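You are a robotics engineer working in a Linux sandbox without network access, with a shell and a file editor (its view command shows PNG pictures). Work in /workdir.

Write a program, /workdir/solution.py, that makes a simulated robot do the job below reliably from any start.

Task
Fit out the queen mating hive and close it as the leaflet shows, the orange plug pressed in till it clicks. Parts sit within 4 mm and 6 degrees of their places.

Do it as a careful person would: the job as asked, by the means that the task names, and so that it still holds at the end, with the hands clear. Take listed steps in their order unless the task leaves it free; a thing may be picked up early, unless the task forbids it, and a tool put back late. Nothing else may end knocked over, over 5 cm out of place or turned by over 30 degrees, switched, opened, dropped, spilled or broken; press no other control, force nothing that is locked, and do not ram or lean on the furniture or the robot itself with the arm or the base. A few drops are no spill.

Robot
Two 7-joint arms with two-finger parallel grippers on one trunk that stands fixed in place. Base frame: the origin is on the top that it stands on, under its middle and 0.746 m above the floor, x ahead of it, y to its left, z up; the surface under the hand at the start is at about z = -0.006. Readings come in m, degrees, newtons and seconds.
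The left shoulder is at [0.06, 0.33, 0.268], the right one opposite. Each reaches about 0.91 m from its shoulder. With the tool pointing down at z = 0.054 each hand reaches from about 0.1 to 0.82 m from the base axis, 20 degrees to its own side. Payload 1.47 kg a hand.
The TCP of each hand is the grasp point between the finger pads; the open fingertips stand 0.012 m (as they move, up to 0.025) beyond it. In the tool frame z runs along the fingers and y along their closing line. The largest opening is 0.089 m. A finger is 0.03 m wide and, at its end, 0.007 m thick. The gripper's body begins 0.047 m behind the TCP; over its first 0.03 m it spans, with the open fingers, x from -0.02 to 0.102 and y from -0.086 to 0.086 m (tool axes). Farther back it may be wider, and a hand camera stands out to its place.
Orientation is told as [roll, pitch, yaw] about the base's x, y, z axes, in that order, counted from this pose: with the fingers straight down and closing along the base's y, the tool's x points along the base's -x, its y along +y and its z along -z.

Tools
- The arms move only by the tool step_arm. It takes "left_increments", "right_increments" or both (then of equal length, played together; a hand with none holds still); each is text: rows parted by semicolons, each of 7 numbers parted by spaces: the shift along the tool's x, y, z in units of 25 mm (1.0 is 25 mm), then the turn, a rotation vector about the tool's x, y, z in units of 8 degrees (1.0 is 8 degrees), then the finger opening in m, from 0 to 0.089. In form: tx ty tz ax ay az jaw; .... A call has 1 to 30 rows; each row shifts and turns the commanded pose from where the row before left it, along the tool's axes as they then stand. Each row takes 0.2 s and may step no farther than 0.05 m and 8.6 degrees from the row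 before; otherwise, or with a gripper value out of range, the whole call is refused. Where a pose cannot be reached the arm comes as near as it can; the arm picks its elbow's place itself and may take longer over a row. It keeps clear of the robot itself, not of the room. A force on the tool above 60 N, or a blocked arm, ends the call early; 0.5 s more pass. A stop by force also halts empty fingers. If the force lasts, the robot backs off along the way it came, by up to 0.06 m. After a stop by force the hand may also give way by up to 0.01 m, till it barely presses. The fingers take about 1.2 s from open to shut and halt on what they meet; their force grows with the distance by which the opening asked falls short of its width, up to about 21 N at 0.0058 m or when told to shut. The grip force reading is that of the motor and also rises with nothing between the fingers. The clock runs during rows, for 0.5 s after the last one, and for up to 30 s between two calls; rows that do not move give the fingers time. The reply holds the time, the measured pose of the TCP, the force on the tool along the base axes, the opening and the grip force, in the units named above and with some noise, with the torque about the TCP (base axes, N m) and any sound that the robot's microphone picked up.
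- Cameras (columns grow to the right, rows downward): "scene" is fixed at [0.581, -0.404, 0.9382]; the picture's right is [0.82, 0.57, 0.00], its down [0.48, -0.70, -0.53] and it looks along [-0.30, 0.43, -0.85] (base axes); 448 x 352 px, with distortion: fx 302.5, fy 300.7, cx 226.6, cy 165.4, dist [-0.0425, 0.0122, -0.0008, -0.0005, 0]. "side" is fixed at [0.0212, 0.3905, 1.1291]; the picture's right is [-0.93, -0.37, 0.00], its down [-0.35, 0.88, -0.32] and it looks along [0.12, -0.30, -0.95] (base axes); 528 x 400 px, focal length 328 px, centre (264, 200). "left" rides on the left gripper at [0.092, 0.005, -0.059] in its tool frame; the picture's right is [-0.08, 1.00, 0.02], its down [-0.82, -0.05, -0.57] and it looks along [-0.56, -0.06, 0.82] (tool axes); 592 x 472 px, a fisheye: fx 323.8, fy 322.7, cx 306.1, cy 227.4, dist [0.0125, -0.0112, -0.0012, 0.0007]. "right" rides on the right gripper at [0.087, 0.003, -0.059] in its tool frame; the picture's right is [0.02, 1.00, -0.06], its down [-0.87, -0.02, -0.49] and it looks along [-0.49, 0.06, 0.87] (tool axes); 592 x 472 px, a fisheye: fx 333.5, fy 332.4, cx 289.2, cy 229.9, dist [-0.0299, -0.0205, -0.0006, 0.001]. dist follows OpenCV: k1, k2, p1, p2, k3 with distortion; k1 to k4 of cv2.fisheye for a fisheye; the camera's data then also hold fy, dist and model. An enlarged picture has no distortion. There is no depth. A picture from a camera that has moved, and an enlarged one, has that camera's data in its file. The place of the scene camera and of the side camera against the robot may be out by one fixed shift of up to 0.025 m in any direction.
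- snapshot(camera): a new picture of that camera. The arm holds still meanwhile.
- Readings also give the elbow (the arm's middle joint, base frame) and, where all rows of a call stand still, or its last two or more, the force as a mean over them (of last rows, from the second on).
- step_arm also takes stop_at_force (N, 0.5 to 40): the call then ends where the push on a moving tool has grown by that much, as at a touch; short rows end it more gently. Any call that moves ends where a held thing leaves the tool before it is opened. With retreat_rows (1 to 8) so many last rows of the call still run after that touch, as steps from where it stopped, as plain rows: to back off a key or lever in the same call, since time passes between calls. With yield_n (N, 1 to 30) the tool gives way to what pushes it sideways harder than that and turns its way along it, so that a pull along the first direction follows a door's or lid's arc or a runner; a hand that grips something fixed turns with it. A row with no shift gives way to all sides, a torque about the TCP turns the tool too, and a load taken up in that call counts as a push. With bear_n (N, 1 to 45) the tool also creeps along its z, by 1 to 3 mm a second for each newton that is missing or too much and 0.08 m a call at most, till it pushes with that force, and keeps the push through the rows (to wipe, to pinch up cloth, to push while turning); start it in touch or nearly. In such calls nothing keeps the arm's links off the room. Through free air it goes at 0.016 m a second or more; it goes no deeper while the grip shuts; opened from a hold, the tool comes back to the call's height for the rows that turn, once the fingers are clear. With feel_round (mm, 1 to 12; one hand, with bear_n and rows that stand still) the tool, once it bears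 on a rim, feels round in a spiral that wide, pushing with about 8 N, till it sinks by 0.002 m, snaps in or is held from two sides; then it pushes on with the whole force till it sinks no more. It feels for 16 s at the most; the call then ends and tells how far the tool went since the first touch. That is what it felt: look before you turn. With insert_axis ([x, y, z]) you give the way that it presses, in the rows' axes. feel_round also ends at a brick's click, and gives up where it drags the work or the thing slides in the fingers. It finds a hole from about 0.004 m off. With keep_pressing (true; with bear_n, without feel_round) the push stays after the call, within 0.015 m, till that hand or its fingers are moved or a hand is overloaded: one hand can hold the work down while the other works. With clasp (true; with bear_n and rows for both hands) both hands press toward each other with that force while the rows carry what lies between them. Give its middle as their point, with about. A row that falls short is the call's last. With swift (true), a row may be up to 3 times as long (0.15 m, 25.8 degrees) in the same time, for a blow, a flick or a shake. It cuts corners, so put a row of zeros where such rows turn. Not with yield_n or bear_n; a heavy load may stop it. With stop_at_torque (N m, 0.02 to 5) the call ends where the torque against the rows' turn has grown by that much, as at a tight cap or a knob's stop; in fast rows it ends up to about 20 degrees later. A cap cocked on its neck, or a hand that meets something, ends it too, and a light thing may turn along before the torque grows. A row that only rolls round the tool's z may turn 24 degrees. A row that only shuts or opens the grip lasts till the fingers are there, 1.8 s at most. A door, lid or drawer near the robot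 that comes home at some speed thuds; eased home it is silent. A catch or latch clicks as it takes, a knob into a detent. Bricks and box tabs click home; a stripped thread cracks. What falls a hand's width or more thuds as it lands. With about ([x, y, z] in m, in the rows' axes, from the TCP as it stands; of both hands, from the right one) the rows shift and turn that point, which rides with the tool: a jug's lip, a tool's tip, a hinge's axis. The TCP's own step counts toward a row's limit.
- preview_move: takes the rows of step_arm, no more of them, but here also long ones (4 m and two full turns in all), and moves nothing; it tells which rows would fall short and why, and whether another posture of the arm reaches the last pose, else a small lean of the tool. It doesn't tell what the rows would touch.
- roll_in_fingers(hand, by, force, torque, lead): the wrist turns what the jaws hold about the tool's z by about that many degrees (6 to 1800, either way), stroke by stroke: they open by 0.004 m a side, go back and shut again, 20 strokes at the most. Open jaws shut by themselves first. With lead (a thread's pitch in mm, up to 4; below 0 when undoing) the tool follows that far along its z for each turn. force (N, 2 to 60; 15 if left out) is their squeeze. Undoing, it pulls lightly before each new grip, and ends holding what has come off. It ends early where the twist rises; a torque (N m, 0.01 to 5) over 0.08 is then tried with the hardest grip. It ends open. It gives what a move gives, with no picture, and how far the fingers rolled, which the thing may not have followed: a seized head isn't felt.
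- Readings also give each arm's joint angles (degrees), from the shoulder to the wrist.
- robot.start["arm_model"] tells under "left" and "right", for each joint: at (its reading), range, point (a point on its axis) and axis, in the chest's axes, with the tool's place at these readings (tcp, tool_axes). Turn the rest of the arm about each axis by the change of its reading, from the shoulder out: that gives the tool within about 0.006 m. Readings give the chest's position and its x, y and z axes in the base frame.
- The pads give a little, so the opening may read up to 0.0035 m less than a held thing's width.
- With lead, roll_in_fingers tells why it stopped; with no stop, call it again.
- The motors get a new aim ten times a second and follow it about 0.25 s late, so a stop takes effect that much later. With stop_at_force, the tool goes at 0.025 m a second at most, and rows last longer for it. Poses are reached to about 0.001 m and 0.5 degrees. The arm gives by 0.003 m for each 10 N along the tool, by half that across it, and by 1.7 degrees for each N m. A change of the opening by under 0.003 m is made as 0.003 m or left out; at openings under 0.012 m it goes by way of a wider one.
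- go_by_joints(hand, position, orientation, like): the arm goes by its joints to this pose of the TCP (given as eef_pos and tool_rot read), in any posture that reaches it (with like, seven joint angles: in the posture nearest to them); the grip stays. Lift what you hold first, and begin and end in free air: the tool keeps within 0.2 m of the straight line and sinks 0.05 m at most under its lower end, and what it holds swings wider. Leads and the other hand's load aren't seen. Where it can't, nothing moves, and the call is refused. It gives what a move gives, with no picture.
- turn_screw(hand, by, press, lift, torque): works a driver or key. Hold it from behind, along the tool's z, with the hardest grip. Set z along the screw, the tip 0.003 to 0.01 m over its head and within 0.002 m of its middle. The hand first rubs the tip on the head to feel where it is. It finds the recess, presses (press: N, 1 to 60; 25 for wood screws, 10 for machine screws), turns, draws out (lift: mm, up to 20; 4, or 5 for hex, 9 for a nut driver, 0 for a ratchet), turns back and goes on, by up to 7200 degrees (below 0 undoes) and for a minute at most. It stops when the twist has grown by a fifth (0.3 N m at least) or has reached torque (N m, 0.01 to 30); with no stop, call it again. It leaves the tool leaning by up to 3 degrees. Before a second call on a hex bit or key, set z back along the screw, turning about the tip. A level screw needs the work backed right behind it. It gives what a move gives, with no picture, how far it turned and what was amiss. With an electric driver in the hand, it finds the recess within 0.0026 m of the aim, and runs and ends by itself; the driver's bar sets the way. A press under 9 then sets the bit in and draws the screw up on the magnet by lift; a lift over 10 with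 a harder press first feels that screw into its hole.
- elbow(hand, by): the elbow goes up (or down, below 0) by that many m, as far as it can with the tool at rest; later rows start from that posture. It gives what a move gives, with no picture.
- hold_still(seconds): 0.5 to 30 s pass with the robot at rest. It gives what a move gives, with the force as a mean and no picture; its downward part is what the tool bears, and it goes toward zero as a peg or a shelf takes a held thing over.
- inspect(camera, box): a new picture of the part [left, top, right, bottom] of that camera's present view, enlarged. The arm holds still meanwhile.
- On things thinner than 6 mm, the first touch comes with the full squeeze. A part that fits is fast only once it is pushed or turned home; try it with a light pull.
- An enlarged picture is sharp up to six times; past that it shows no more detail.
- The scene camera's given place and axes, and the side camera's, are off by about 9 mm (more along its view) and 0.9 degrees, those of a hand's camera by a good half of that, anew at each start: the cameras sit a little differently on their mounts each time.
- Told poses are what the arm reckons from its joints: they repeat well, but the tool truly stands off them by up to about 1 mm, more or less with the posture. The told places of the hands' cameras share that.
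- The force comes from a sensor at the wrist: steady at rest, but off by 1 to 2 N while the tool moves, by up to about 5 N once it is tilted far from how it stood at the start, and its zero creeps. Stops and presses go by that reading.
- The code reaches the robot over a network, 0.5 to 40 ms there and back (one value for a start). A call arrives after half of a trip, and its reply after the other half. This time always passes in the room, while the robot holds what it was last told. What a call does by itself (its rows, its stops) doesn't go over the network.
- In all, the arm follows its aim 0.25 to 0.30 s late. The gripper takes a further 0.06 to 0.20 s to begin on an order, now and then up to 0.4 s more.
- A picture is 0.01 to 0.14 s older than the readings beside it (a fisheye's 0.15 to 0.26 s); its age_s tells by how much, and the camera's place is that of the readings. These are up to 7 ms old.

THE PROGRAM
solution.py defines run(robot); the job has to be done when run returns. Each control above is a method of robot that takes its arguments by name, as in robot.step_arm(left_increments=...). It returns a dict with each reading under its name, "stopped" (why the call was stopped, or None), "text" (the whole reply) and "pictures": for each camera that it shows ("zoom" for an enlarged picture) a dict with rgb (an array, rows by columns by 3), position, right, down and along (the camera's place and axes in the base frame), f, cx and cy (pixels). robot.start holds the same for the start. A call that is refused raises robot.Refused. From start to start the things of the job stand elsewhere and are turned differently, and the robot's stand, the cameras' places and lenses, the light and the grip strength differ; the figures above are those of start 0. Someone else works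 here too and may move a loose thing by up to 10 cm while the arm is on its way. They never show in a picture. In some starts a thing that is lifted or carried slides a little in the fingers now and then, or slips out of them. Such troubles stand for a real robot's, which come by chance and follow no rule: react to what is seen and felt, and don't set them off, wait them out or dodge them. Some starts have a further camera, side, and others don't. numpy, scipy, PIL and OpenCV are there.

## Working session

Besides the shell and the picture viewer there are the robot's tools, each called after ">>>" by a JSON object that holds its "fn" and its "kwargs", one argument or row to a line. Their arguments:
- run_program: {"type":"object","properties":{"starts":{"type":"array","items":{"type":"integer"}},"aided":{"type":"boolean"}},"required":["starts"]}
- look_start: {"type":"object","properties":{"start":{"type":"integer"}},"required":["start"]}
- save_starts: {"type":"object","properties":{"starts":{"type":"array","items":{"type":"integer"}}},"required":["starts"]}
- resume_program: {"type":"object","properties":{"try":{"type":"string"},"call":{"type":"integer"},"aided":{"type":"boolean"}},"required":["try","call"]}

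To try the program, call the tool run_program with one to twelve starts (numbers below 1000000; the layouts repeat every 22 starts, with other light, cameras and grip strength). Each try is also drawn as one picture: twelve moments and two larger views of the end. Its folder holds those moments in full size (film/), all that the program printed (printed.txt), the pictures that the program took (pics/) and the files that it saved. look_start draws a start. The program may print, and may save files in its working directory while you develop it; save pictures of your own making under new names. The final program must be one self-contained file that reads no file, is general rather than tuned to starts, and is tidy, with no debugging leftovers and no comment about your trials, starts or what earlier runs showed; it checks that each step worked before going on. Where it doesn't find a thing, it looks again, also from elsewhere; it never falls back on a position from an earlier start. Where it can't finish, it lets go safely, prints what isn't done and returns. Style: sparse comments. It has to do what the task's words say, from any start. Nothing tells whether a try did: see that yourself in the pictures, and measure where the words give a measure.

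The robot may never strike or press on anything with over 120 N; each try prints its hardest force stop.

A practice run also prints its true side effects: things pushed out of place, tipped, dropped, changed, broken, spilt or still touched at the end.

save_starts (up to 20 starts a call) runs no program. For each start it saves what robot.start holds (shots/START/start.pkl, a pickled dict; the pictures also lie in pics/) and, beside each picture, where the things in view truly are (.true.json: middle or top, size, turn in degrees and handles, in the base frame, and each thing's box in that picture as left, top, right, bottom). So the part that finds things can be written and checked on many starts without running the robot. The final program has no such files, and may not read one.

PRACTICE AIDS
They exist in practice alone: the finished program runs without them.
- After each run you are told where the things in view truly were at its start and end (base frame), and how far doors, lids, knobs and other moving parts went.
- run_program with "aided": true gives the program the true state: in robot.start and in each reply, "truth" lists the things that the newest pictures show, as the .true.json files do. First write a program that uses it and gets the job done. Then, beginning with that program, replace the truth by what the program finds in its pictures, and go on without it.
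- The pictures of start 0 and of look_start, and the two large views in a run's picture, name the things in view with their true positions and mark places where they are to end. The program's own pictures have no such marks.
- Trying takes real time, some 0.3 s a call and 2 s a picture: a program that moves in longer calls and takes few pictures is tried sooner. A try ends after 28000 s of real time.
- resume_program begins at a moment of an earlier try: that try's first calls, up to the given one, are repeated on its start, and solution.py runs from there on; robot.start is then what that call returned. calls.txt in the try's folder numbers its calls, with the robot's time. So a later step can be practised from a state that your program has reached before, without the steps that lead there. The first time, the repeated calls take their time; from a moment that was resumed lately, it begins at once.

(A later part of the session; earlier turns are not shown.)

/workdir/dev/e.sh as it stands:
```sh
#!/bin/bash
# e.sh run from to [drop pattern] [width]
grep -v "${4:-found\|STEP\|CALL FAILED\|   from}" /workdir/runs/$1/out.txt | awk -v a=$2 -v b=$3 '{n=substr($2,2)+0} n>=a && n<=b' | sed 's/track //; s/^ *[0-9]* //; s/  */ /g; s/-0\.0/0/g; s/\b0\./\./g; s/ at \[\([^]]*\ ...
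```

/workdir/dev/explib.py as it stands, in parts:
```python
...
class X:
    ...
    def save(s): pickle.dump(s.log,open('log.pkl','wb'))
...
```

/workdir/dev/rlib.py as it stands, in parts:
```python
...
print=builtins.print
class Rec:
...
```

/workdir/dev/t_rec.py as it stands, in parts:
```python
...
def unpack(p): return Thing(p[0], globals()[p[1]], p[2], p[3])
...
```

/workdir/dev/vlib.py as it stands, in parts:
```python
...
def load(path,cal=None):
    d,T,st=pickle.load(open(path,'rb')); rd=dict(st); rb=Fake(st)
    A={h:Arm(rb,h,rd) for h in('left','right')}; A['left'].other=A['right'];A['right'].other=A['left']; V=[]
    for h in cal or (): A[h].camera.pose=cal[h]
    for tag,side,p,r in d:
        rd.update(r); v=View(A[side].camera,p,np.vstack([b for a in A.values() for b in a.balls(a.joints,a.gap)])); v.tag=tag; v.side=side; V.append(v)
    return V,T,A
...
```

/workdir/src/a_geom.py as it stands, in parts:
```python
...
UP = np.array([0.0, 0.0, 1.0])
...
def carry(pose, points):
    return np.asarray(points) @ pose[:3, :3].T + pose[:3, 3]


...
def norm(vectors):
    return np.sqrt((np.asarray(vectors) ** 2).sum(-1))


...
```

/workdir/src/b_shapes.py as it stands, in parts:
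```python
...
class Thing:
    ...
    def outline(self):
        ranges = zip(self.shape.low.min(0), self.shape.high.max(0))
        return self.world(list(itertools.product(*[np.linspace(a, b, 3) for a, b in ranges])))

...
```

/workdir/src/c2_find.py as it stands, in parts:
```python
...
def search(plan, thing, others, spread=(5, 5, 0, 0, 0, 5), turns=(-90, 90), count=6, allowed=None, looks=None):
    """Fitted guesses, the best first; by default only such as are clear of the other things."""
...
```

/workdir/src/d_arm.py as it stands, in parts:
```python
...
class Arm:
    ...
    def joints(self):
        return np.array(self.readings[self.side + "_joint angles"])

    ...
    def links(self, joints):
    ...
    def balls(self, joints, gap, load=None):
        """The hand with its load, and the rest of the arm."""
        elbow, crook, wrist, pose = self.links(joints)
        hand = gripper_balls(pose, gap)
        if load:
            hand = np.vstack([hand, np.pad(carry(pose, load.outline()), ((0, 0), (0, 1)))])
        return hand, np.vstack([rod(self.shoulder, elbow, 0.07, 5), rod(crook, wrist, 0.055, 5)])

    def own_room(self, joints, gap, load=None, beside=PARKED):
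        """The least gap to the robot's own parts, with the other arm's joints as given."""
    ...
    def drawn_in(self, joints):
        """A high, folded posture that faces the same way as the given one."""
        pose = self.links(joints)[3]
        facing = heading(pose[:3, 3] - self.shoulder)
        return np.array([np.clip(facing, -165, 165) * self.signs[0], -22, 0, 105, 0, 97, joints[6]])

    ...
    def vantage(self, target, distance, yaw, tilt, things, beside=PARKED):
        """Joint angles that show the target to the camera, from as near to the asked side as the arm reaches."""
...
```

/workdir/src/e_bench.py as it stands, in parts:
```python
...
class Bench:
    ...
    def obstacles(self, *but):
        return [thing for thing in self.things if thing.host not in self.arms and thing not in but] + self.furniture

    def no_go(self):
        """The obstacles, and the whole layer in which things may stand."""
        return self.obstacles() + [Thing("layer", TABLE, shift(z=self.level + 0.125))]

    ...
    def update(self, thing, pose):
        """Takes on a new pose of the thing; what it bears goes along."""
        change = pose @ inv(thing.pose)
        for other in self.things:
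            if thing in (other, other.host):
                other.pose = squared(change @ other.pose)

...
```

View /workdir/view/a.jpg

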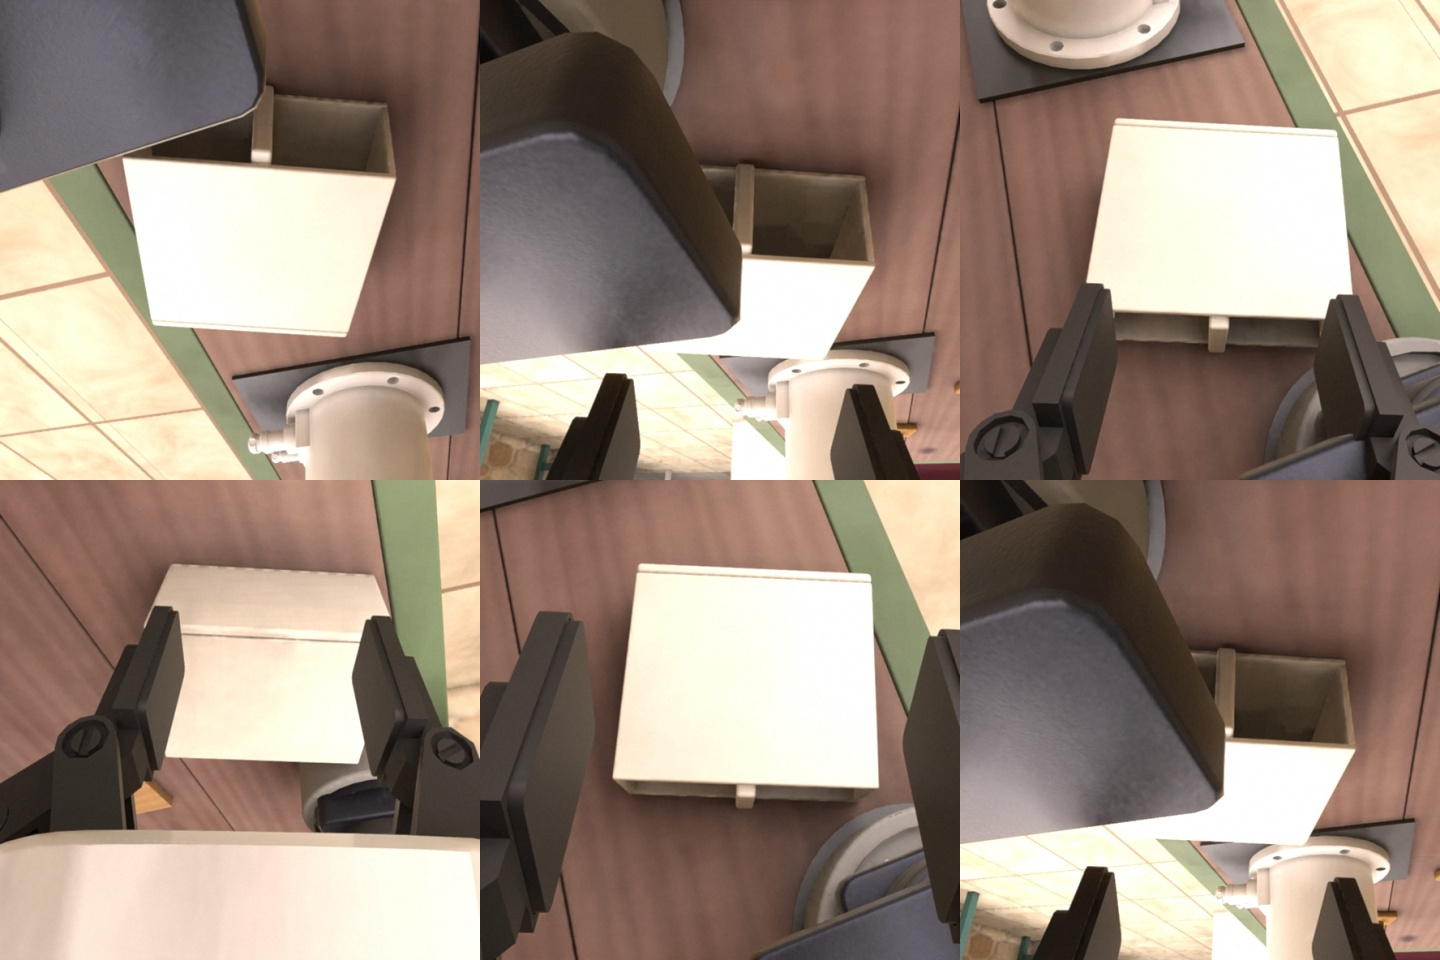

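```bash
cd /workdir; grep -H "leant" runs/03[0-9]_*/moves.txt | sed 's/runs.//; s/.moves.txt://; s/Tz.*miss/miss/; s/hardest press of base, trunk or arm so far//' | cut -c1-330; ls runs/035_start257/pics | head -5; cat dev/rlib.py
```

```text
030_start1624636 #930 l go_by_joints [125.2 620.8 364.8] [-1.5 0.1 -0.6] gap 60.1 Tz 0.03  the left forearm leant on something, up to 32 N | stops so far: 1 | stopped (left hand): the arm was blocked (forearm on something outside); the commanded pose is now the measured one
030_start1624924 #1041 l go_by_joints [122.3 633.2 365.2] [-0.8 0.6 -0.7] gap 60.1 Tz 0.01  the left forearm leant on something, up to 78 N | stops so far: 2 | stopped (left hand): the arm was blocked; the commanded pose is now the measured one
030_start1624925 #1042 l go_by_joints [157.1 560.2 502.1] [-1.0 0.2 -1.0] gap 60.1 Tz -0.03  the left forearm leant on something, up to 6 N | stops so far: 2
030_start1625209 #1151 l go_by_joints [124.6 633.3 364.4] [-0.2 0.0 -1.3] gap 60.1 Tz -0.01  the left forearm leant on something, up to 60 N | : 41 N | stops so far: 3 | stopped (left hand): the arm was blocked; the commanded pose is now the measured one
030_start1625210 #1152 l go_by_joints [156.6 559.0 502.5] [-0.7 0.1 -1.3] gap 60.1 Tz -0.01  the left forearm leant on something, up to 15 N | : 41 N | stops so far: 3
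030_start1625491 #1262 l go_by_joints [128.1 634.1 363.5] [-1.6 -0.4 -0.9] gap 60.1 Tz 0.05  the left forearm leant on something, up to 101 N | : 62 N | stops so far: 4 | stopped (left hand): the arm was blocked; the commanded pose is now the measured one
030_start1625494 #1263 l go_by_joints [156.7 558.6 502.4] [-1.2 0.0 -1.5] gap 60.1 Tz -0.03  the left forearm leant on something, up to 9 N | : 62 N | stops so far: 4
030_start1625770 #1373 l go_by_joints [126.5 634.2 363.6] [-1.1 0.0 -1.5] gap 60.1 Tz 0.01  the left forearm leant on something, up to 113 N | : 62 N | stops so far: 5 | stopped (left hand): the arm was blocked; the commanded pose is now the measured one
030_start1625772 #1374 l go_by_joints [156.5 559.2 501.8] [-1.2 0.5 -1.1] gap 60.1 Tz -0.04  the left forearm leant on something, up to 23 N | : 62 N | stops so far: 5
033_start2065478 #1875 l go_by_joints [88.2 656.1 396.7] [0.0 0.2 1.5] gap 59.5 Tz 0.03  the left forearm leant on something, up to 99 N | stops so far: 1 | stopped (left hand): the arm was blocked (forearm on something outside); the commanded pose is now the measured one
035_start2491189 #757 r step_arm [280.1 283.4 86.6] [-1.0 0.0 1.5] gap 59.6 miss [5.8 8.5 38.3]1.8 the right forearm leant on something, up to 65 N | : 63 N | stops so far: 1 | stopped in row 16 (right hand): the arm was blocked (forearm on something outside); the commanded pose is now the measured one
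035_start2491190 #758 l step_arm [280.7 646.0 424.6] [0.4 0.8 -0.1] gap 60.0 miss [-0.9 0.6 -0.2]0.0 the right forearm leant on something, up to 20 N | : 63 N | stops so far: 1
035_start2491196 #759 r step_arm [278.8 283.5 182.2] [-0.9 0.0 1.5] gap 59.6 miss [-1.5 0.0 -1.5]0.1 the right forearm leant on something, up to 9 N | : 63 N | stops so far: 1
035_start2491270 #787 r step_arm [276.2 283.1 63.6] [-1.2 0.2 1.3] gap 59.6 miss [1.8 5.4 12.9]1.3 the right forearm leant on something, up to 46 N | : 63 N | stops so far: 1
035_start2491271 #788 r hold_still [276.2 283.1 63.8] [-1.2 0.1 1.4] gap 59.6 Tz -0.15  the right forearm leant on something, up to 49 N | : 63 N | stops so far: 1
035_start2491272 #790 r step_arm [278.0 284.4 66.5] [-1.3 0.2 1.2] gap 28.4 miss [3.5 6.5 15.8]1.9 the right forearm leant on something, up to 69 N | : 69 N | stops so far: 2 | stopped in row 2 (right hand): the arm was blocked (forearm on something outside); the commanded pose is now the measured one
035_start2491273 #791 l step_arm [281.5 646.1 424.7] [0.1 0.6 0.2] gap 60.0 miss [0.0 0.0 0.1]0.0 the right forearm leant on something, up to 4 N | : 69 N | stops so far: 2
035_start2491279 #792 r step_arm [278.6 285.2 185.2] [-0.8 0.3 1.3] gap 28.4 miss [0.5 0.7 -1.2]0.0 the right forearm leant on something, up to 5 N | : 69 N | stops so far: 2
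035_start2491356 #817 r step_arm [276.6 281.8 58.7] [-0.9 0.0 0.8] gap 60.4 miss [2.1 3.6 7.2]0.9 the right forearm leant on something, up to 34 N | : 69 N | stops so far: 2
035_start2491356 #818 r hold_still [276.6 281.8 58.8] [-1.1 0.1 0.9] gap 60.4 Tz -0.13  the right forearm leant on something, up to 34 N | : 69 N | stops so far: 2
035_start2491358 #820 r step_arm [276.9 281.6 57.5] [-0.9 0.0 1.1] gap 28.4 miss [2.1 3.0 6.0]0.8 the right forearm leant on something, up to 33 N | : 69 N | stops so far: 2
035_start2491359 #821 r step_arm [277.0 281.6 56.4] [-0.6 -1.4 -2.3] gap 28.4 miss [0.6 -13.2 36.4]0.7 the right forearm leant on something, up to 68 N | : 69 N | stops so far: 3 | stopped in row 3 (right hand): the arm was blocked (forearm on something outside); the commanded pose is now the measured one
035_start2491360 #822 r hold_still [276.7 281.6 55.9] [-1.1 0.3 0.7] gap 28.4 Tz -0.15  the right forearm leant on something, up to 6 N | : 69 N | stops so far: 3
035_start2491362 #824 r step_arm [274.0 281.0 54.1] [-1.1 0.2 1.1] gap 28.4 miss [-0.8 2.4 2.6]0.4 the right forearm leant on something, up to 12 N | : 69 N | stops so far: 3
035_start2491363 #825 l step_arm [281.1 645.5 424.4] [0.1 0.8 0.4] gap 60.0 miss [0.0 0.0 0.0]0.0 the right forearm leant on something, up to 10 N | : 69 N | stops so far: 3
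035_start2491369 #826 r step_arm [275.8 278.8 183.3] [-0.7 0.2 0.9] gap 28.4 miss [1.9 -2.2 -3.6]0.3 the right forearm leant on something, up to 11 N | : 69 N | stops so far: 3
035_start2491443 #852 r step_arm [277.6 278.8 57.9] [-1.2 -0.2 1.1] gap 60.4 miss [3.5 4.2 10.6]1.1 the right forearm leant on something, up to 52 N | : 69 N | stops so far: 3
035_start2491444 #853 r hold_still [277.7 278.9 58.0] [-1.3 -0.1 1.1] gap 60.4 Tz -0.17  the right forearm leant on something, up to 60 N | : 69 N | stops so far: 3
035_start2491446 #855 r step_arm [274.2 278.0 54.2] [-0.9 0.2 1.2] gap 28.4 miss [-0.2 2.9 6.9]0.8 the right forearm leant on something, up to 70 N | : 70 N | stops so far: 4 | stopped in row 2 (right hand): the arm was blocked (forearm on something outside); the commanded pose is now the measured one
035_start2491447 #856 l step_arm [281.0 646.2 424.7] [-0.1 0.8 0.4] gap 60.0 miss [-0.8 1.0 -0.2]0.0 the right forearm leant on something, up to 5 N | : 70 N | stops so far: 4
035_start2491454 #857 r step_arm [272.5 278.1 185.2] [-1.1 0.2 1.0] gap 28.4 miss [-1.7 0.1 -0.0]0.0 the right forearm leant on something, up to 5 N | : 70 N | stops so far: 4
035_start2491530 #885 r step_arm [277.4 276.6 61.6] [-1.0 0.1 1.3] gap 59.6 miss [3.4 2.6 8.7]1.1 the right forearm leant on something, up to 37 N | : 70 N | stops so far: 4
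035_start2491531 #886 r hold_still [277.6 276.6 61.7] [-1.0 0.2 1.2] gap 59.6 Tz -0.12  the right forearm leant on something, up to 37 N | : 70 N | stops so far: 4
035_start2491532 #888 r step_arm [277.5 276.0 57.9] [-0.6 0.2 1.1] gap 28.4 miss [3.5 1.3 5.0]0.4 the right forearm leant on something, up to 55 N | : 70 N | stops so far: 4
035_start2491534 #889 r step_arm [279.8 278.1 71.1] [-0.8 0.3 0.8] gap 28.4 miss [3.9 -14.2 47.6]0.7 the right forearm leant on something, up to 69 N | : 70 N | stops so far: 5 | stopped in row 2 (right hand): the arm was blocked (forearm on something outside); the commanded pose is now the measured one
035_start257 398 #197 r step_arm [17.3 -177.9 83.9] [0.0 0.2 0.3] gap 15.6 miss [3.3 2.2 34.9]1.3 the right forearm leant on something, up to 59 N | : 57 N | stops so far: 1 | stopped in row 6 (right hand): the arm was blocked (forearm on something outside); the commanded pose is now the measured one
035_start257 578 #270 r step_arm [14.8 -180.2 87.4] [0.0 0.0 0.2] gap 60.5 miss [1.2 1.2 -1.4]0.4 the right forearm leant on something, up to 25 N | : 57 N | stops so far: 1
035_start257 578 #271 r hold_still [14.7 -180.6 87.0] [0.2 0.1 0.2] gap 60.5 Tz 0.01  the right forearm leant on something, up to 29 N | : 57 N | stops so far: 1
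035_start257 580 #273 r step_arm [10.9 -180.1 89.1] [-0.1 0.0 0.1] gap 19.6 miss [-1.8 0.4 0.3]0.4 the right forearm leant on something, up to 28 N | : 57 N | stops so far: 1
035_start257 581 #274 r step_arm [18.8 -180.8 81.1] [-0.5 0.2 0.2] gap 15.6 miss [6.0 -0.2 32.3]1.7 the right forearm leant on something, up to 79 N | : 74 N | stops so far: 2 | stopped in row 3 (right hand): the arm was blocked (forearm on something outside); the commanded pose is now the measured one
035_start257 582 #275 r hold_still [19.7 -180.7 80.6] [-0.1 -0.1 0.1] gap 15.6 Tz 0.01  the right forearm leant on something, up to 41 N | : 74 N | stops so far: 2
035_start257 583 #276 r step_arm [19.6 -180.8 80.6] [0.0 -0.1 0.3] gap 15.6 miss [-0.1 -0.1 0.0]0.0 the right forearm leant on something, up to 17 N | : 74 N | stops so far: 2
035_start257 584 #277 r step_arm [12.1 -181.1 88.9] [0.0 0.0 0.1] gap 15.6 miss [-0.6 -0.6 0.1]0.4 the right forearm leant on something, up to 17 N | : 74 N | stops so far: 2
035_start257 768 #352 r step_arm [16.4 -181.1 85.9] [-0.3 0.1 -0.1] gap 59.6 miss [2.9 -0.2 -1.2]0.8 the right forearm leant on something, up to 56 N | : 74 N | stops so far: 2
035_start257 769 #353 r hold_still [15.6 -181.1 86.3] [0.0 0.2 0.2] gap 59.6 Tz 0.01  the right forearm leant on something, up to 55 N | : 74 N | stops so far: 2
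035_start257 770 #355 r step_arm [16.0 -181.2 86.0] [0.0 -0.3 0.3] gap 16.3 miss [2.5 -0.3 -1.1]1.0 the right forearm leant on something, up to 58 N | : 74 N | stops so far: 3 | stopped in row 1 (right hand): the arm was blocked (forearm on something outside); the commanded pose is now the measured one
035_start257 771 #356 l step_arm [280.9 645.5 424.7] [0.3 0.3 -0.4] gap 60.0 miss [-1.1 0.8 -0.1]0.1 the right forearm leant on something, up to 26 N | : 74 N | stops so far: 3
035_start257 776 #357 r step_arm [16.0 -182.1 191.2] [0.0 -0.1 0.1] gap 15.2 miss [-0.4 -0.8 -0.8]0.1 the right forearm leant on something, up to 13 N | : 74 N | stops so far: 3
000_left.json
000_left.png
000_right.json
000_right.png
000_scene.json
from vlib import *
import solution,glob,builtins
print=builtins.print
class Rec:
    def __init__(s,name):
        s.path=glob.glob(f'/workdir/runs/{name}')[0]; R=pickle.load(open(s.path+'/rec.pkl','rb')); s.R=R; s.fits=R['fits']; s.cache={}
        s.B=restore(Fake(dict(R['views'][0]['rd'])),R['state'])
    def view(s,i):
        if i not in s.cache:
            if len(s.cache)>25: s.cache.clear()
            d=s.R['views'][i]; s.B.arms[0].readings.update(d['rd']); a=s.B.arms[d['side']=='right']
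            v=View(a.camera,dict(d['lens'],rgb=cv2.imdecode(d['png'],1)),np.vstack([b for a in s.B.arms for b in a.balls(a.joints,a.gap)])); v.truth=d['truth']; v.tool=a.pose; v.id=i; s.cache[i]=v
        return s.cache[i]
    def case(s,k):
        t,ids,spread,others,frame,held=s.fits[k]
        return unpack(t),[s.view(i) for i in ids],spread,[unpack(o) for o in others],frame
def sheet(ims,cols,size,f='a.jpg'):
    ims=[cv2.resize(im,(size,size*im.shape[0]//im.shape[1]),interpolation=cv2.INTER_AREA) for im in ims]; h=max(i.shape[0] for i in ims)
    ims=[np.pad(i,((0,h-i.shape[0]),(0,0),(0,0))) for i in ims]; ims+=[0*ims[0]]*(-len(ims)%cols)
    cv2.imwrite('/workdir/view/'+f,np.vstack([np.hstack(ims[i:i+cols]) for i in range(0,len(ims),cols)])[...,::-1])
def surveys(pat='*'):
    for f in sorted(glob.glob(f'/workdir/runs/{pat}/state0.pkl')):
        try: r=Rec(f.split('/')[-2])
        except Exception: continue
        r.S=pickle.load(open(f,'rb')); r.name=f.split('/')[-2]; r.ids=[i for i,d in enumerate(r.R['views']) if d['n']<=r.S['n']]
        T={}
        for i in r.ids:
            for u in r.R['views'][i]['truth']: T[(u['name'],*np.round(u['centre'],2))]=u
        r.T=list(T.values()); r.things=[unpack(p) for p in r.S['things']]
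        yield r
```

```bash
cd /workdir; python3 - <<'E'
from PIL import Image
a=Image.open('start0/pics/000_scene.png').convert('RGB'); b=Image.open('start0/pics/000_side.png').convert('RGB')
a=a.crop((0,0,260,300)).resize((650,750),Image.LANCZOS); b=b.crop((120,30,420,330)).resize((750,750),Image.LANCZOS)
c=Image.new('RGB',(1400,750)); c.paste(a,(0,0)); c.paste(b,(650,0)); c.save('view/a.jpg')
E
```

```text
(no output)
```

View /workdir/view/a.jpg

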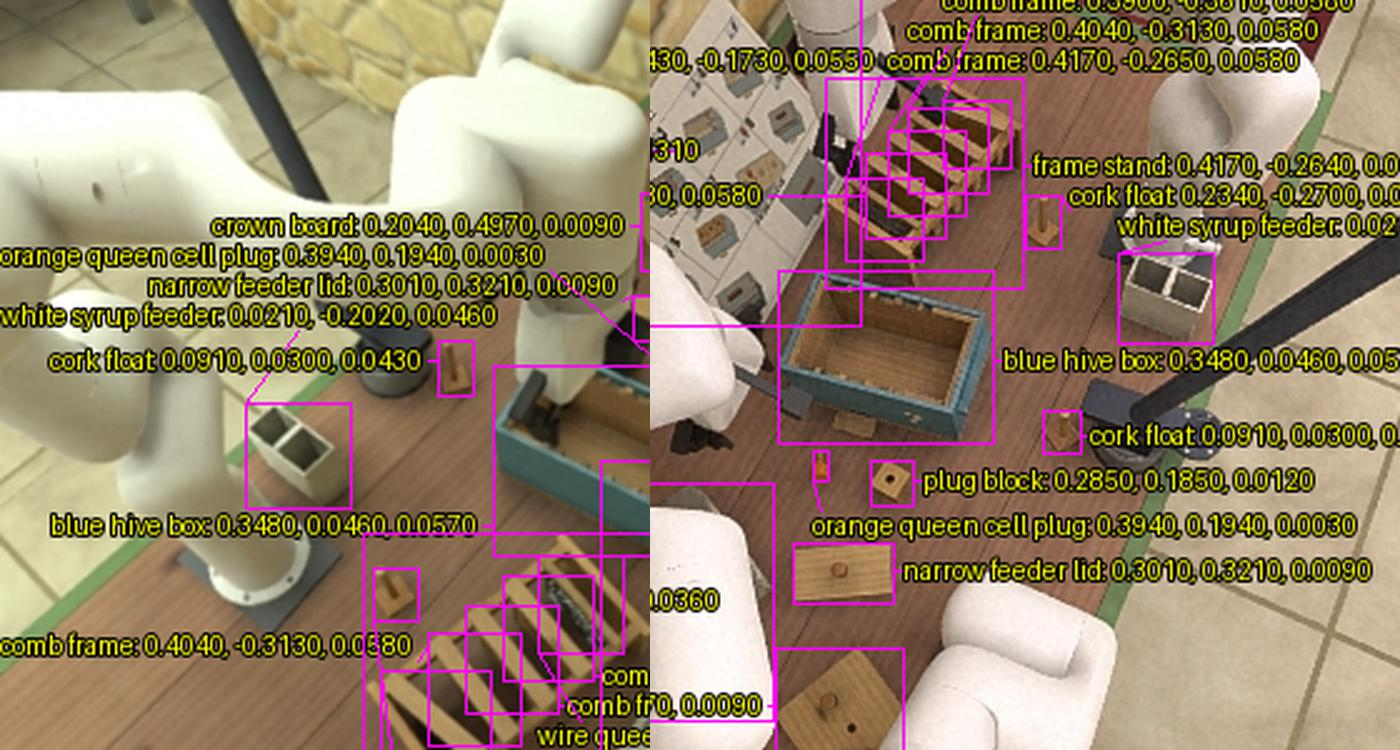

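```bash
cd /workdir/dev; cat > r52.py <<'E'
from rlib import *
for name,ns in (('035_start249',(789,819,854,887)),('035_start257',(195,272,354))):
    r=Rec(name); b=r.B
    for d in r.R['views']:
        if d['n'] in ns:
            b.arms[0].readings.update(d['rd']); a=b.arms[1]; e,c,w,p=a.links(a.joints)
            room=a.room(a.joints,a.gap,b.obstacles())
            print(d['n'],'q',a.joints.round(),'elbow',(e*1e3).round(),'crook',(c*1e3).round(),'wrist',(w*1e3).round(),'tcp',(p[:3,3]*1e3).round(),'z',p[:3,2],'own %.3f'%a.own_room(a.joints,a.gap),[(t.name,round(float(x),3)) for t,x in zip(b.obstacles(),room) if x<.03])
E
python3 r52.py; cd ..; dev/e.sh 035_start249 640 940 | grep -v " box \|lid \|crown\|frame\|float\|feeder\|exclu" | head -50; grep -B3 -A1 "#1875 " runs/033_start206/moves.txt | cut -c1-110; grep " 1875\|^1875" runs/033_start206/calls.txt | cut -c1-400; dev/e.sh 033_start206 1840 1880
```

```text
789 q [ 59.  45.   2. 118. -30. -41.   8.] elbow [ 184. -120.  439.] crook [234. -26. 354.] wrist [263.  35. 135.] tcp [276. 283.  63.] z [ 0.08  0.84 -0.54] own 0.010 [('roof', 0.018)]
819 q [ 56.  44.   6. 119. -28. -39.   4.] elbow [ 192. -126.  440.] crook [239. -30. 355.] wrist [258.  36. 136.] tcp [278. 282.  59.] z [ 0.09  0.82 -0.56] own 0.011 [('roof', 0.023)]
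854 q [ 59.  48.   3. 119. -26. -50.   4.] elbow [ 190. -111.  423.] crook [236. -22. 330.] wrist [254.  26. 106.] tcp [277. 279.  58.] z [ 0.1   0.88 -0.47] own 0.012 [('roof', 0.025), ('plug block', 0.03)]
887 q [ 58.  48.   3. 119. -26. -51.   4.] elbow [ 191. -112.  423.] crook [238. -24. 330.] wrist [256.  23. 106.] tcp [277. 277.  61.] z [ 0.09  0.89 -0.45] own 0.014 [('roof', 0.023)]
195 q [ 145.  -91.  -56.  181.  -55.   91. -103.] elbow [ 325. -463.  294.] crook [ 268. -346.  338.] wrist [  77. -218.  337.] tcp [  14. -180.   90.] z [ 0.   -0.02 -1.  ] own 0.008 [('feeder', 0.023), ("arm's foot", 0.014)]
272 q [ 152. -104.  -63.  181.  -64.  104.  -96.] elbow [ 338. -426.  219.] crook [ 279. -318.  280.] wrist [  80. -216.  334.] tcp [  15. -180.   87.] z [ 0.01  0.01 -1.  ] own 0.008 [('feeder', 0.021), ("arm's foot", 0.012)]
354 q [ 153. -105.  -64.  181.  -64.  105.  -95.] elbow [ 338. -421.  213.] crook [ 279. -314.  275.] wrist [  80. -215.  334.] tcp [  16. -181.   86.] z [ 0.01  0.   -1.  ] own 0.009 [('feeder', 0.019), ("arm's foot", 0.011)]
#649 119 plug held .45 d [-2.2 .1 .6] [-.3 11.3 0] v2 1s err -
#674 122 plug held .49 d [.1 .2 .8] [0 -.2 .0] v2 0s err -
#695 SAY plug: the plug does not go in
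#710 PLAN 12 plug left to table slant 0/0 drop 0 cost 1.2 
#715 134 plug held .49 d [-.1 -.2 1.5] [.1 .5 .0] v1 0s err -
#719 135 plug held .52 d [-.2 -.2 1.1] [.0 .3 .0] v1 0s err -
#731 136 plug .04 d [1.0 2.8 .0] [.0 .0 .7] err - NOT SEEN
#731 SAY plug: the plug is not where it was
#751 RUMMAGE plug True views 124-128 top .46 - at [279 322 2] 29s
#756 137 plug .49 d [.2 -1.0 .0] [.0 0 .1] err - 
#757 SAY plug: the plug has something in its way
#781 RUMMAGE plug True views 130-134 top .49 - at [279 322 0] 30s
#786 138 plug .62 d [-.1 0 .0] [.0 0 .3] err - 
#789 139 plug .49 d [.1 .2 0] [.0 0 .1] err - 
#790 SAY plug: the plug has something in its way
#811 RUMMAGE plug True views 137-141 top .48 - at [279 322 0] 30s
#816 140 plug .55 d [.0 .2 .0] [.0 0 .1] err - 
#819 141 plug .41 d [.2 .4 0] [.0 0 .2] err - 
#824 SAY plug: the plug is not between the fingers
#846 RUMMAGE plug True views 144-148 top .47 - at [279 322 1] 30s
#851 142 plug .50 d [.1 -1.1 .0] [.0 0 .1] err - 
#854 143 plug .67 d [.2 .5 .0] [0 .0 .1] err - 
#855 SAY plug: the plug has something in its way
#879 RUMMAGE plug True views 151-155 top .44 - at [279 323 1] 29s
#884 144 plug .58 d [.0 -1.4 .0] [0 .0 .1] err - 
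#887 145 plug .66 d [.1 .7 .0] [0 .0 -.1] err - 
#892 SAY plug: the plug is not between the fingers
#913 RUMMAGE plug True views 158-162 top .43 - at [279 322 1] 30s
#916 146 plug .36 d [-.3 -.2 .0] [0 .0 .1] err - 
#919 147 plug .61 d [.3 .9 .0] [0 .0 -.3] err - 
#929 151 plug held .59 d [.5 .0 .3] [0 -.9 0] v1 0s err -
#934 158 plug held .63 d [-.2 0 -.5] [.0 .5 0] v2 0s err -
5473 #1872 l hold_still [169.7 668.1 342.9] [-0.1 -0.1 1.1] gap 59.5 Tz 0.02  
5473 #1873 l inspect [169.7 668.1 342.9] [-0.1 -0.1 1.1] gap 59.5 Tz 0.00  1.24 times; it has an f, cx and cy 
5475 #1874 l go_by_joints [101.8 534.0 522.1] [0.5 -0.6 1.3] gap 59.5 Tz 0.05  
5478 #1875 l go_by_joints [88.2 656.1 396.7] [0.0 0.2 1.5] gap 59.5 Tz 0.03  the left forearm leant on somethi
5480 #1876 l go_by_joints [86.8 537.0 432.2] [0.1 0.0 1.5] gap 59.5 Tz 0.03  stops so far: 1
1875 5478.4 s go_by_joints
```

```bash
cd /workdir; grep -c "pose\[0, 3\] > -0.06" runs/033_start206/solution.py runs/034_start208/solution.py; grep -n "SAY\|STEP\|RUMM" runs/033_start206/out.txt | tail -8 | cut -c1-200; grep " #18[4-9][0-9] " runs/033_start206/moves.txt | grep -v hold | cut -c1-52 | tail -32; python3 - <<'E'
from PIL import Image
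import glob
f=sorted(glob.glob('/workdir/runs/033_start206/film/*')); print([x.split('/')[-1] for x in f])
ims=[Image.open(x).convert('RGB') for x in ['/workdir/runs/033_start206/pics/000_scene.png']+f[-3:-2]]
ims=[i.resize((i.width*560//i.height,560)) for i in ims]
c=Image.new('RGB',(sum(i.width for i in ims),560)); x=0
for i in ims: c.paste(i,(x,0)); x+=i.width
c.save('/workdir/view/a.jpg')
E
```

```text
runs/033_start206/solution.py:0
runs/034_start208/solution.py:1
168:5010 #1588 SAY crown board: the crown board is not where it was
170:5042 #1609 RUMMAGE crown board True views 131-135 top 0.53 - at [299 230 15] 30s
180:5122 #1645 STEP 10 plug
193:5181 #1685 STEP 11 roof
208:5243 #1727 SAY roof: the roof is not where it was
210:5500 #1891 RUMMAGE roof False views 195-199 top 0.09 - at [162 633 56] 31s
211:5554 #1908 RUMMAGE roof False views 200-204 top 0.15 - at [127 632 52] 32s
214:5767 #2027 RUMMAGE roof True views 233-237 top 0.67 - at [433 -184 149] 32s
5442 #1856 r go_by_joints [73.9 -95.1 459.0] [-0.7 0
5443 #1858 r snapshot [73.9 -95.1 459.0] [-0.6 1.0 0
5455 #1859 r go_by_joints [355.8 -248.2 458.1] [-0.2
5457 #1860 r go_by_joints [280.9 -645.6 424.5] [-0.3
5460 #1861 l go_by_joints [134.9 613.4 348.8] [0.2 0
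5461 #1863 l inspect [135.0 613.3 348.8] [0.3 0.2 1.
5463 #1864 l go_by_joints [59.4 489.9 301.9] [-0.3 -
5464 #1866 l inspect [59.4 489.9 302.2] [-0.3 -1.0 2
5467 #1867 l go_by_joints [44.0 525.0 333.7] [-0.1 -
5469 #1868 l go_by_joints [133.4 638.1 348.5] [-0.1 
5470 #1870 l inspect [133.1 637.9 348.4] [0.0 0.1 1.
5472 #1871 l go_by_joints [170.0 668.0 342.7] [0.0 -
5473 #1873 l inspect [169.7 668.1 342.9] [-0.1 -0.1 
5475 #1874 l go_by_joints [101.8 534.0 522.1] [0.5 -
5478 #1875 l go_by_joints [88.2 656.1 396.7] [0.0 0.
5480 #1876 l go_by_joints [86.8 537.0 432.2] [0.1 0.
5482 #1877 l go_by_joints [137.0 512.4 348.1] [-0.1 
5483 #1879 l inspect [137.0 512.3 348.6] [0.0 0.0 1.
5485 #1880 l go_by_joints [-10.4 462.0 302.3] [-0.2 
5486 #1882 l inspect [-10.3 462.2 302.4] [-0.1 -0.7 
5491 #1883 l go_by_joints [130.2 535.1 348.8] [-0.2 
5492 #1885 l inspect [130.1 535.1 348.8] [0.1 -0.1 1
5494 #1886 l go_by_joints [161.2 572.1 342.6] [0.0 0
5495 #1888 l inspect [161.0 571.9 342.5] [0.0 0.0 1.
5499 #1889 l go_by_joints [122.4 588.4 340.4] [0.2 0
5500 #1891 l inspect [122.4 588.4 340.5] [0.4 0.3 1.
5533 #1892 l go_by_joints [84.9 513.4 348.5] [0.1 -0
5534 #1894 l inspect [84.9 513.6 348.6] [0.0 0.0 1.4
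5537 #1895 l go_by_joints [150.1 454.0 308.4] [0.1 0
5540 #1896 l go_by_joints [178.1 406.0 302.2] [-0.3 
5541 #1898 l inspect [178.1 405.9 302.4] [-0.3 -0.6 
5542 #1899 l go_by_joints [147.3 466.7 313.9] [-0.1 
['00_0s.png', '01_78s.png', '02_243s.png', '03_603s.png', '04_1042s.png', '05_1431s.png', '06_1965s.png', '07_2690s.png', '08_3491s.png', '09_4301s.png', '10_5019s.png', '11_5810s.png']
```

View /workdir/view/a.jpg

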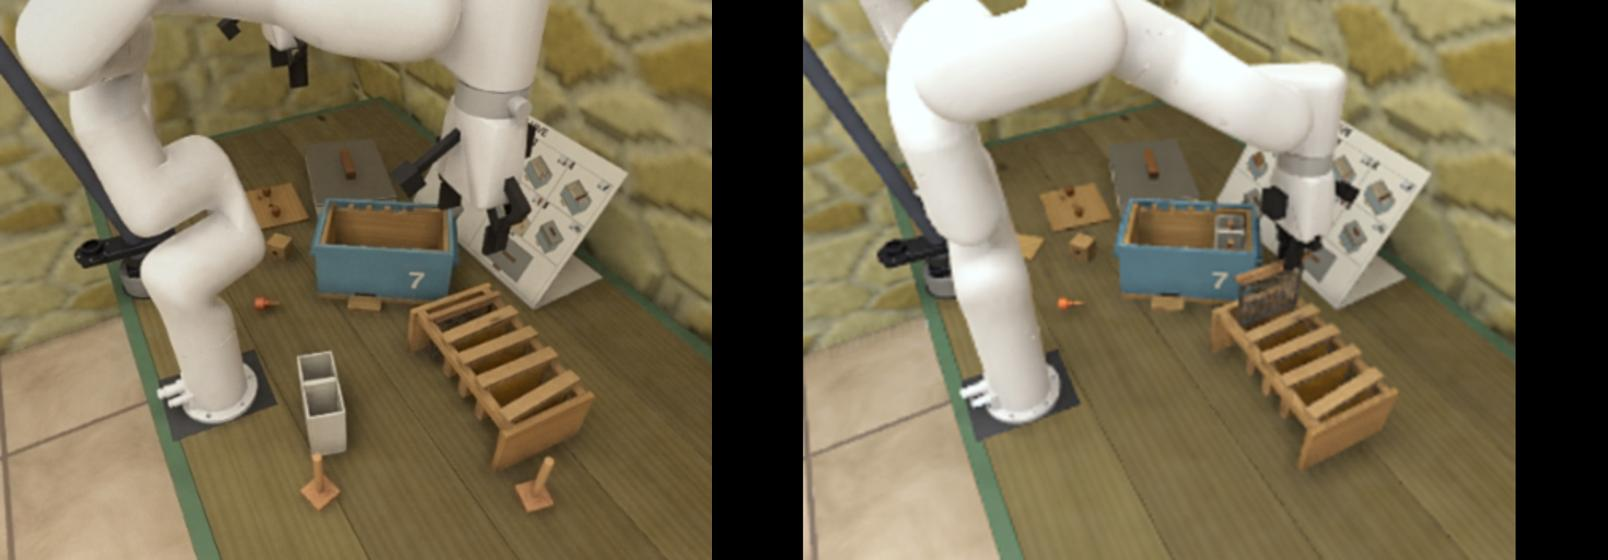

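```bash
cd /workdir/dev; cat > r53.py <<'E'
from rlib import *
import json
r=Rec('033_start206'); b=r.B; a=b.arms[0]
d=[d for d in r.R['views'] if d['n']==1873][0]; a.readings.update(d['rd'])
for st,i,spot in r.R['rums'][1:]: print('spot',spot)
spot=r.R['rums'][2][2]
for aside in (0,18,-18):
    q=a.vantage(spot*[1,1,0]+(b.level+.07)*UP,.357,20+aside,20,b.no_go())
    if q is None: continue
    print(aside,q.round(),(a.links(a.drawn_in(q))[3][:3,3]*1e3).round(),(a.links(a.drawn_in(a.joints))[3][:3,3]*1e3).round())
    for s in a.drawn_in(q),a.drawn_in(a.joints):
        P=np.linspace(s,q,60); k=min(P,key=lambda j:norm(a.links(j)[3][:3,3]-[.088,.656,.397]))
        for j in k,q: e,c,w,p=a.links(j); print('    ',*[(v*1e3).round() for v in (e,w,p[:3,3],carry(p,(0,0,-.245)))])
c=json.load(open(r.path+'/pics/000_scene.json'))
def ray(u,v):
    d=np.array(c['along'])+np.array(c['right'])*(u-c['cx'])/c['f']+np.array(c['down'])*(v-c['cy'])/c['f']; p=np.array(c['position']); return p-d*p[2]/d[2]
k=352/560
for u,v in ((385,97),(200,138),(712,345),(90,200),(205,560)): print(ray(u*k,v*k))
E
python3 r53.py; grep -n "TABLE_AREA =" ../src/*
```

```text
spot [ 0.43 -0.19  0.15]
spot [0.13 0.63 0.04]
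spot [0.13 0.52 0.04]
spot [0.07 0.52 0.04]
spot [ 0.43 -0.19  0.06]
spot [ 0.47 -0.51  0.05]
0 [ -75.   -6.   -9.  103.    4.  102. -167.] [112. 672. 431.] [167. 658. 431.]
     [ 51. 296. 563.] [ 97. 631. 657.] [113. 679. 403.] [108. 706. 647.]
     [ 58. 355. 565.] [ 96. 702. 598.] [115. 689. 341.] [106. 772. 571.]
     [ 52. 322. 565.] [117. 661. 633.] [136. 681. 376.] [132. 733. 615.]
     [ 58. 355. 565.] [ 96. 702. 598.] [115. 689. 341.] [106. 772. 571.]
18 [ -86.   -9.   -4.  107.    8.  100. -155.] [ 95. 674. 431.] [167. 658. 431.]
     [ 55. 292. 563.] [ 79. 630. 653.] [ 96. 678. 399.] [ 85. 706. 643.]
     [ 57. 336. 565.] [ 59. 685. 596.] [ 96. 681. 341.] [ 62. 757. 571.]
     [ 54. 311. 565.] [ 96. 654. 629.] [123. 676. 373.] [106. 727. 612.]
     [ 57. 336. 565.] [ 59. 685. 596.] [ 96. 681. 341.] [ 62. 757. 571.]
-18 [ 66. -94. -31.  89. -59. 158. -98.] [131. 668. 431.] [167. 658. 431.]
     [-104.  571.  330.] [-17. 716. 637.] [ 77. 670. 401.] [ 58. 724. 640.]
     [-38. 610. 291.] [ 77. 779. 577.] [135. 691. 341.] [152. 773. 571.]
     [-101.  572.  330.] [-13. 717. 637.] [ 81. 670. 401.] [ 63. 724. 640.]
     [-38. 610. 291.] [ 77. 779. 577.] [135. 691. 341.] [152. 773. 571.]
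[0.77 0.56 0.  ]
[0.19 0.53 0.  ]
[ 0.88 -0.58  0.  ]
[-0.11  0.33  0.  ]
[-0.03 -0.59  0.  ]
../src/c2_find.py:3:TABLE_AREA = (-0.06, -0.8), (0.8, 0.8)
```

```bash
cd /workdir/dev; cat > r54.py <<'E'
import numpy as np,cv2,json,glob,re
have={}
for f in sorted(glob.glob('/workdir/runs/*/pics/000_scene.json'))+sorted(glob.glob('/workdir/shots/*/pics/*scene.json')):
    n=int(re.search(r'(\d+)/pics',f).group(1)); have.setdefault(n%22,[]).append(f)
X,Y=np.meshgrid(np.linspace(1.1,-.4,150),np.linspace(1.3,-1.3,260),indexing='ij'); P=np.stack([X,Y,0*X],-1)
ims=[]
for L in sorted(have):
    out=np.zeros((150,260,3),np.uint8)
    fs=[g for f in have[L] for g in [f.replace('scene','side')] if glob.glob(g)][:1]+have[L][:1]
    for f in fs:
        c=json.load(open(f)); im=cv2.imread(f.replace('.json','.png')); d=P-c['position']; z=d@c['along']
        u=(d@c['right'])/z*c['f']+c['cx']; v=(d@c['down'])/z*c['f']+c['cy']; ok=(z>0)&(u>0)&(v>0)&(u<im.shape[1]-1)&(v<im.shape[0]-1)
        out[ok]=cv2.remap(im,u.astype('f4'),v.astype('f4'),1)[ok]
    for y in (.8,-.8): out[::3,int((1.3-y)*100)]=(0,0,255)
    cv2.putText(out,str(L),(3,145),0,.5,(0,255,255)); ims.append(out)
ims+=[0*ims[0]]*(-len(ims)%5)
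cv2.imwrite('/workdir/view/a.jpg',np.vstack([np.hstack(ims[i:i+5]) for i in range(0,len(ims),5)]))
E
python3 r54.py
```

```text
(no output)
```

View /workdir/view/a.jpg

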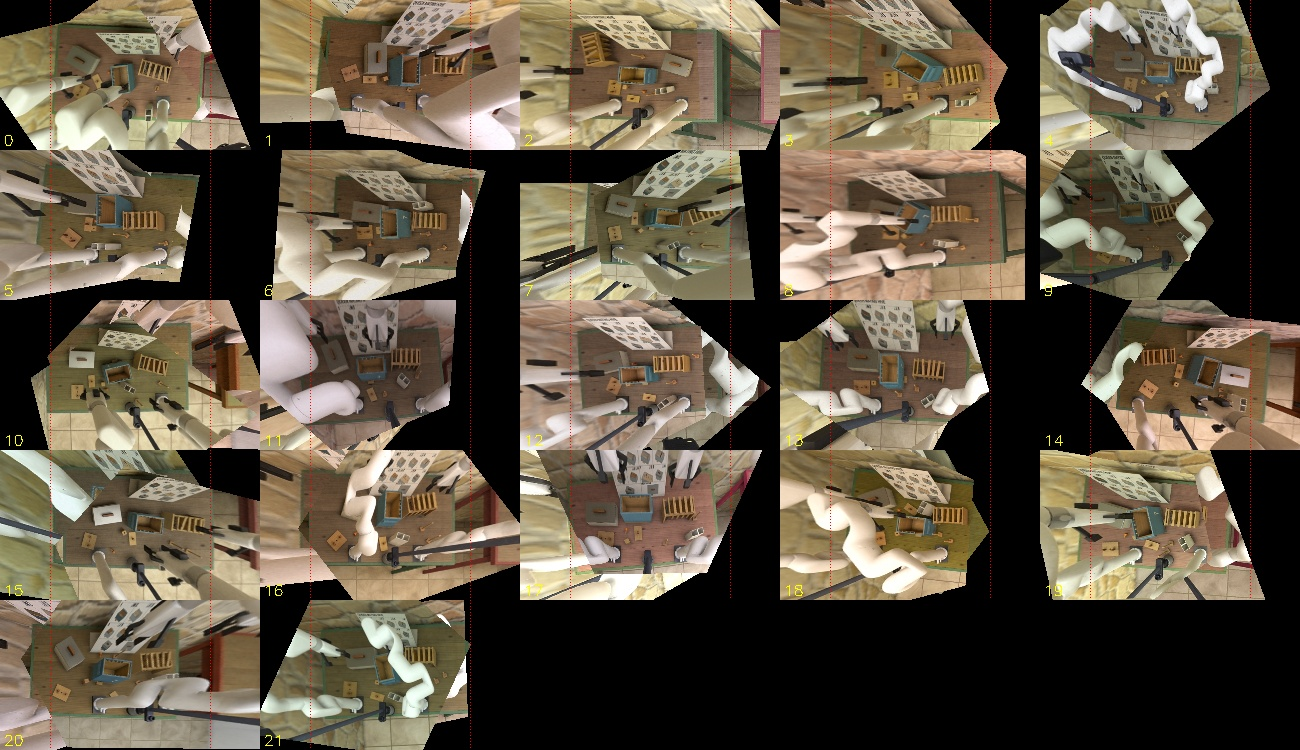

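```bash
cd /workdir/dev; cat > r55.py <<'E'
from rlib import *
import collections
res=collections.defaultdict(list)
for f in sorted(glob.glob('/workdir/runs/03[0345]_*/rec.pkl')):
    name=f.split('/')[-2]
    try: r=Rec(name); S=pickle.load(open(r.path+'/state0.pkl','rb'))
    except Exception as e: continue
    b=r.B; o=np.vstack([unpack(p).outline() for p in S['things']]); ext=[]
    for d in r.R['views']:
        b.arms[0].readings.update(d['rd']); B=np.vstack([x for a in b.arms for x in a.balls(a.joints,a.gap)])
        ext.append([(B[:,1]+B[:,3]).max(),(-B[:,1]+B[:,3]).max(),(B[:,0]+B[:,3]).max(),(-B[:,0]+B[:,3]).max()])
    res[int(name.split('start')[1])%22].append([o[:,1].max(),-o[:,1].min(),o[:,0].max(),*np.max(ext,0),*np.percentile(ext,90,axis=0)[:1]])
for L in sorted(res): print(L,len(res[L]),np.median(res[L],0)[:3],np.max(res[L],0)[3:])
E
python3 r55.py
```

```text
0 2 [0.61 0.42 0.66] [0.79 0.75 0.74 0.25 0.73]
1 2 [0.5  0.57 0.62] [0.75 0.76 0.66 0.25 0.73]
2 3 [0.52 0.44 0.74] [0.76 0.75 0.75 0.27 0.76]
3 1 [0.23 0.74 0.7 ] [0.73 0.8  0.68 0.3  0.72]
4 3 [0.5  0.5  0.55] [0.74 0.76 0.67 0.27 0.73]
5 2 [0.62 0.41 0.62] [0.86 0.76 0.68 0.2  0.75]
6 2 [0.36 0.57 0.58] [0.76 0.81 0.67 0.3  0.74]
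7 3 [0.46 0.54 0.63] [0.76 0.82 0.74 0.3  0.73]
8 2 [0.29 0.72 0.62] [0.77 0.77 0.71 0.29 0.74]
9 4 [0.78 0.27 0.66] [0.75 0.74 0.69 0.26 0.74]
10 4 [0.63 0.34 0.59] [0.76 0.76 0.68 0.3  0.76]
11 2 [0.68 0.3  0.68] [0.76 0.75 0.73 0.26 0.75]
12 1 [0.52 0.5  0.6 ] [0.76 0.76 0.65 0.3  0.76]
13 1 [0.56 0.36 0.59] [0.73 0.76 0.78 0.28 0.73]
14 2 [0.33 0.72 0.62] [0.76 0.73 0.73 0.26 0.73]
15 4 [0.5  0.57 0.58] [0.75 0.76 0.69 0.3  0.75]
16 1 [0.62 0.45 0.6 ] [0.76 0.76 0.69 0.29 0.76]
17 1 [0.56 0.5  0.55] [0.76 0.82 0.7  0.3  0.75]
18 1 [0.43 0.59 0.7 ] [0.74 0.75 0.64 0.41 0.73]
20 3 [0.79 0.29 0.7 ] [0.8  0.86 0.73 0.23 0.74]
21 1 [0.47 0.59 0.61] [0.74 0.76 0.66 0.28 0.73]
```

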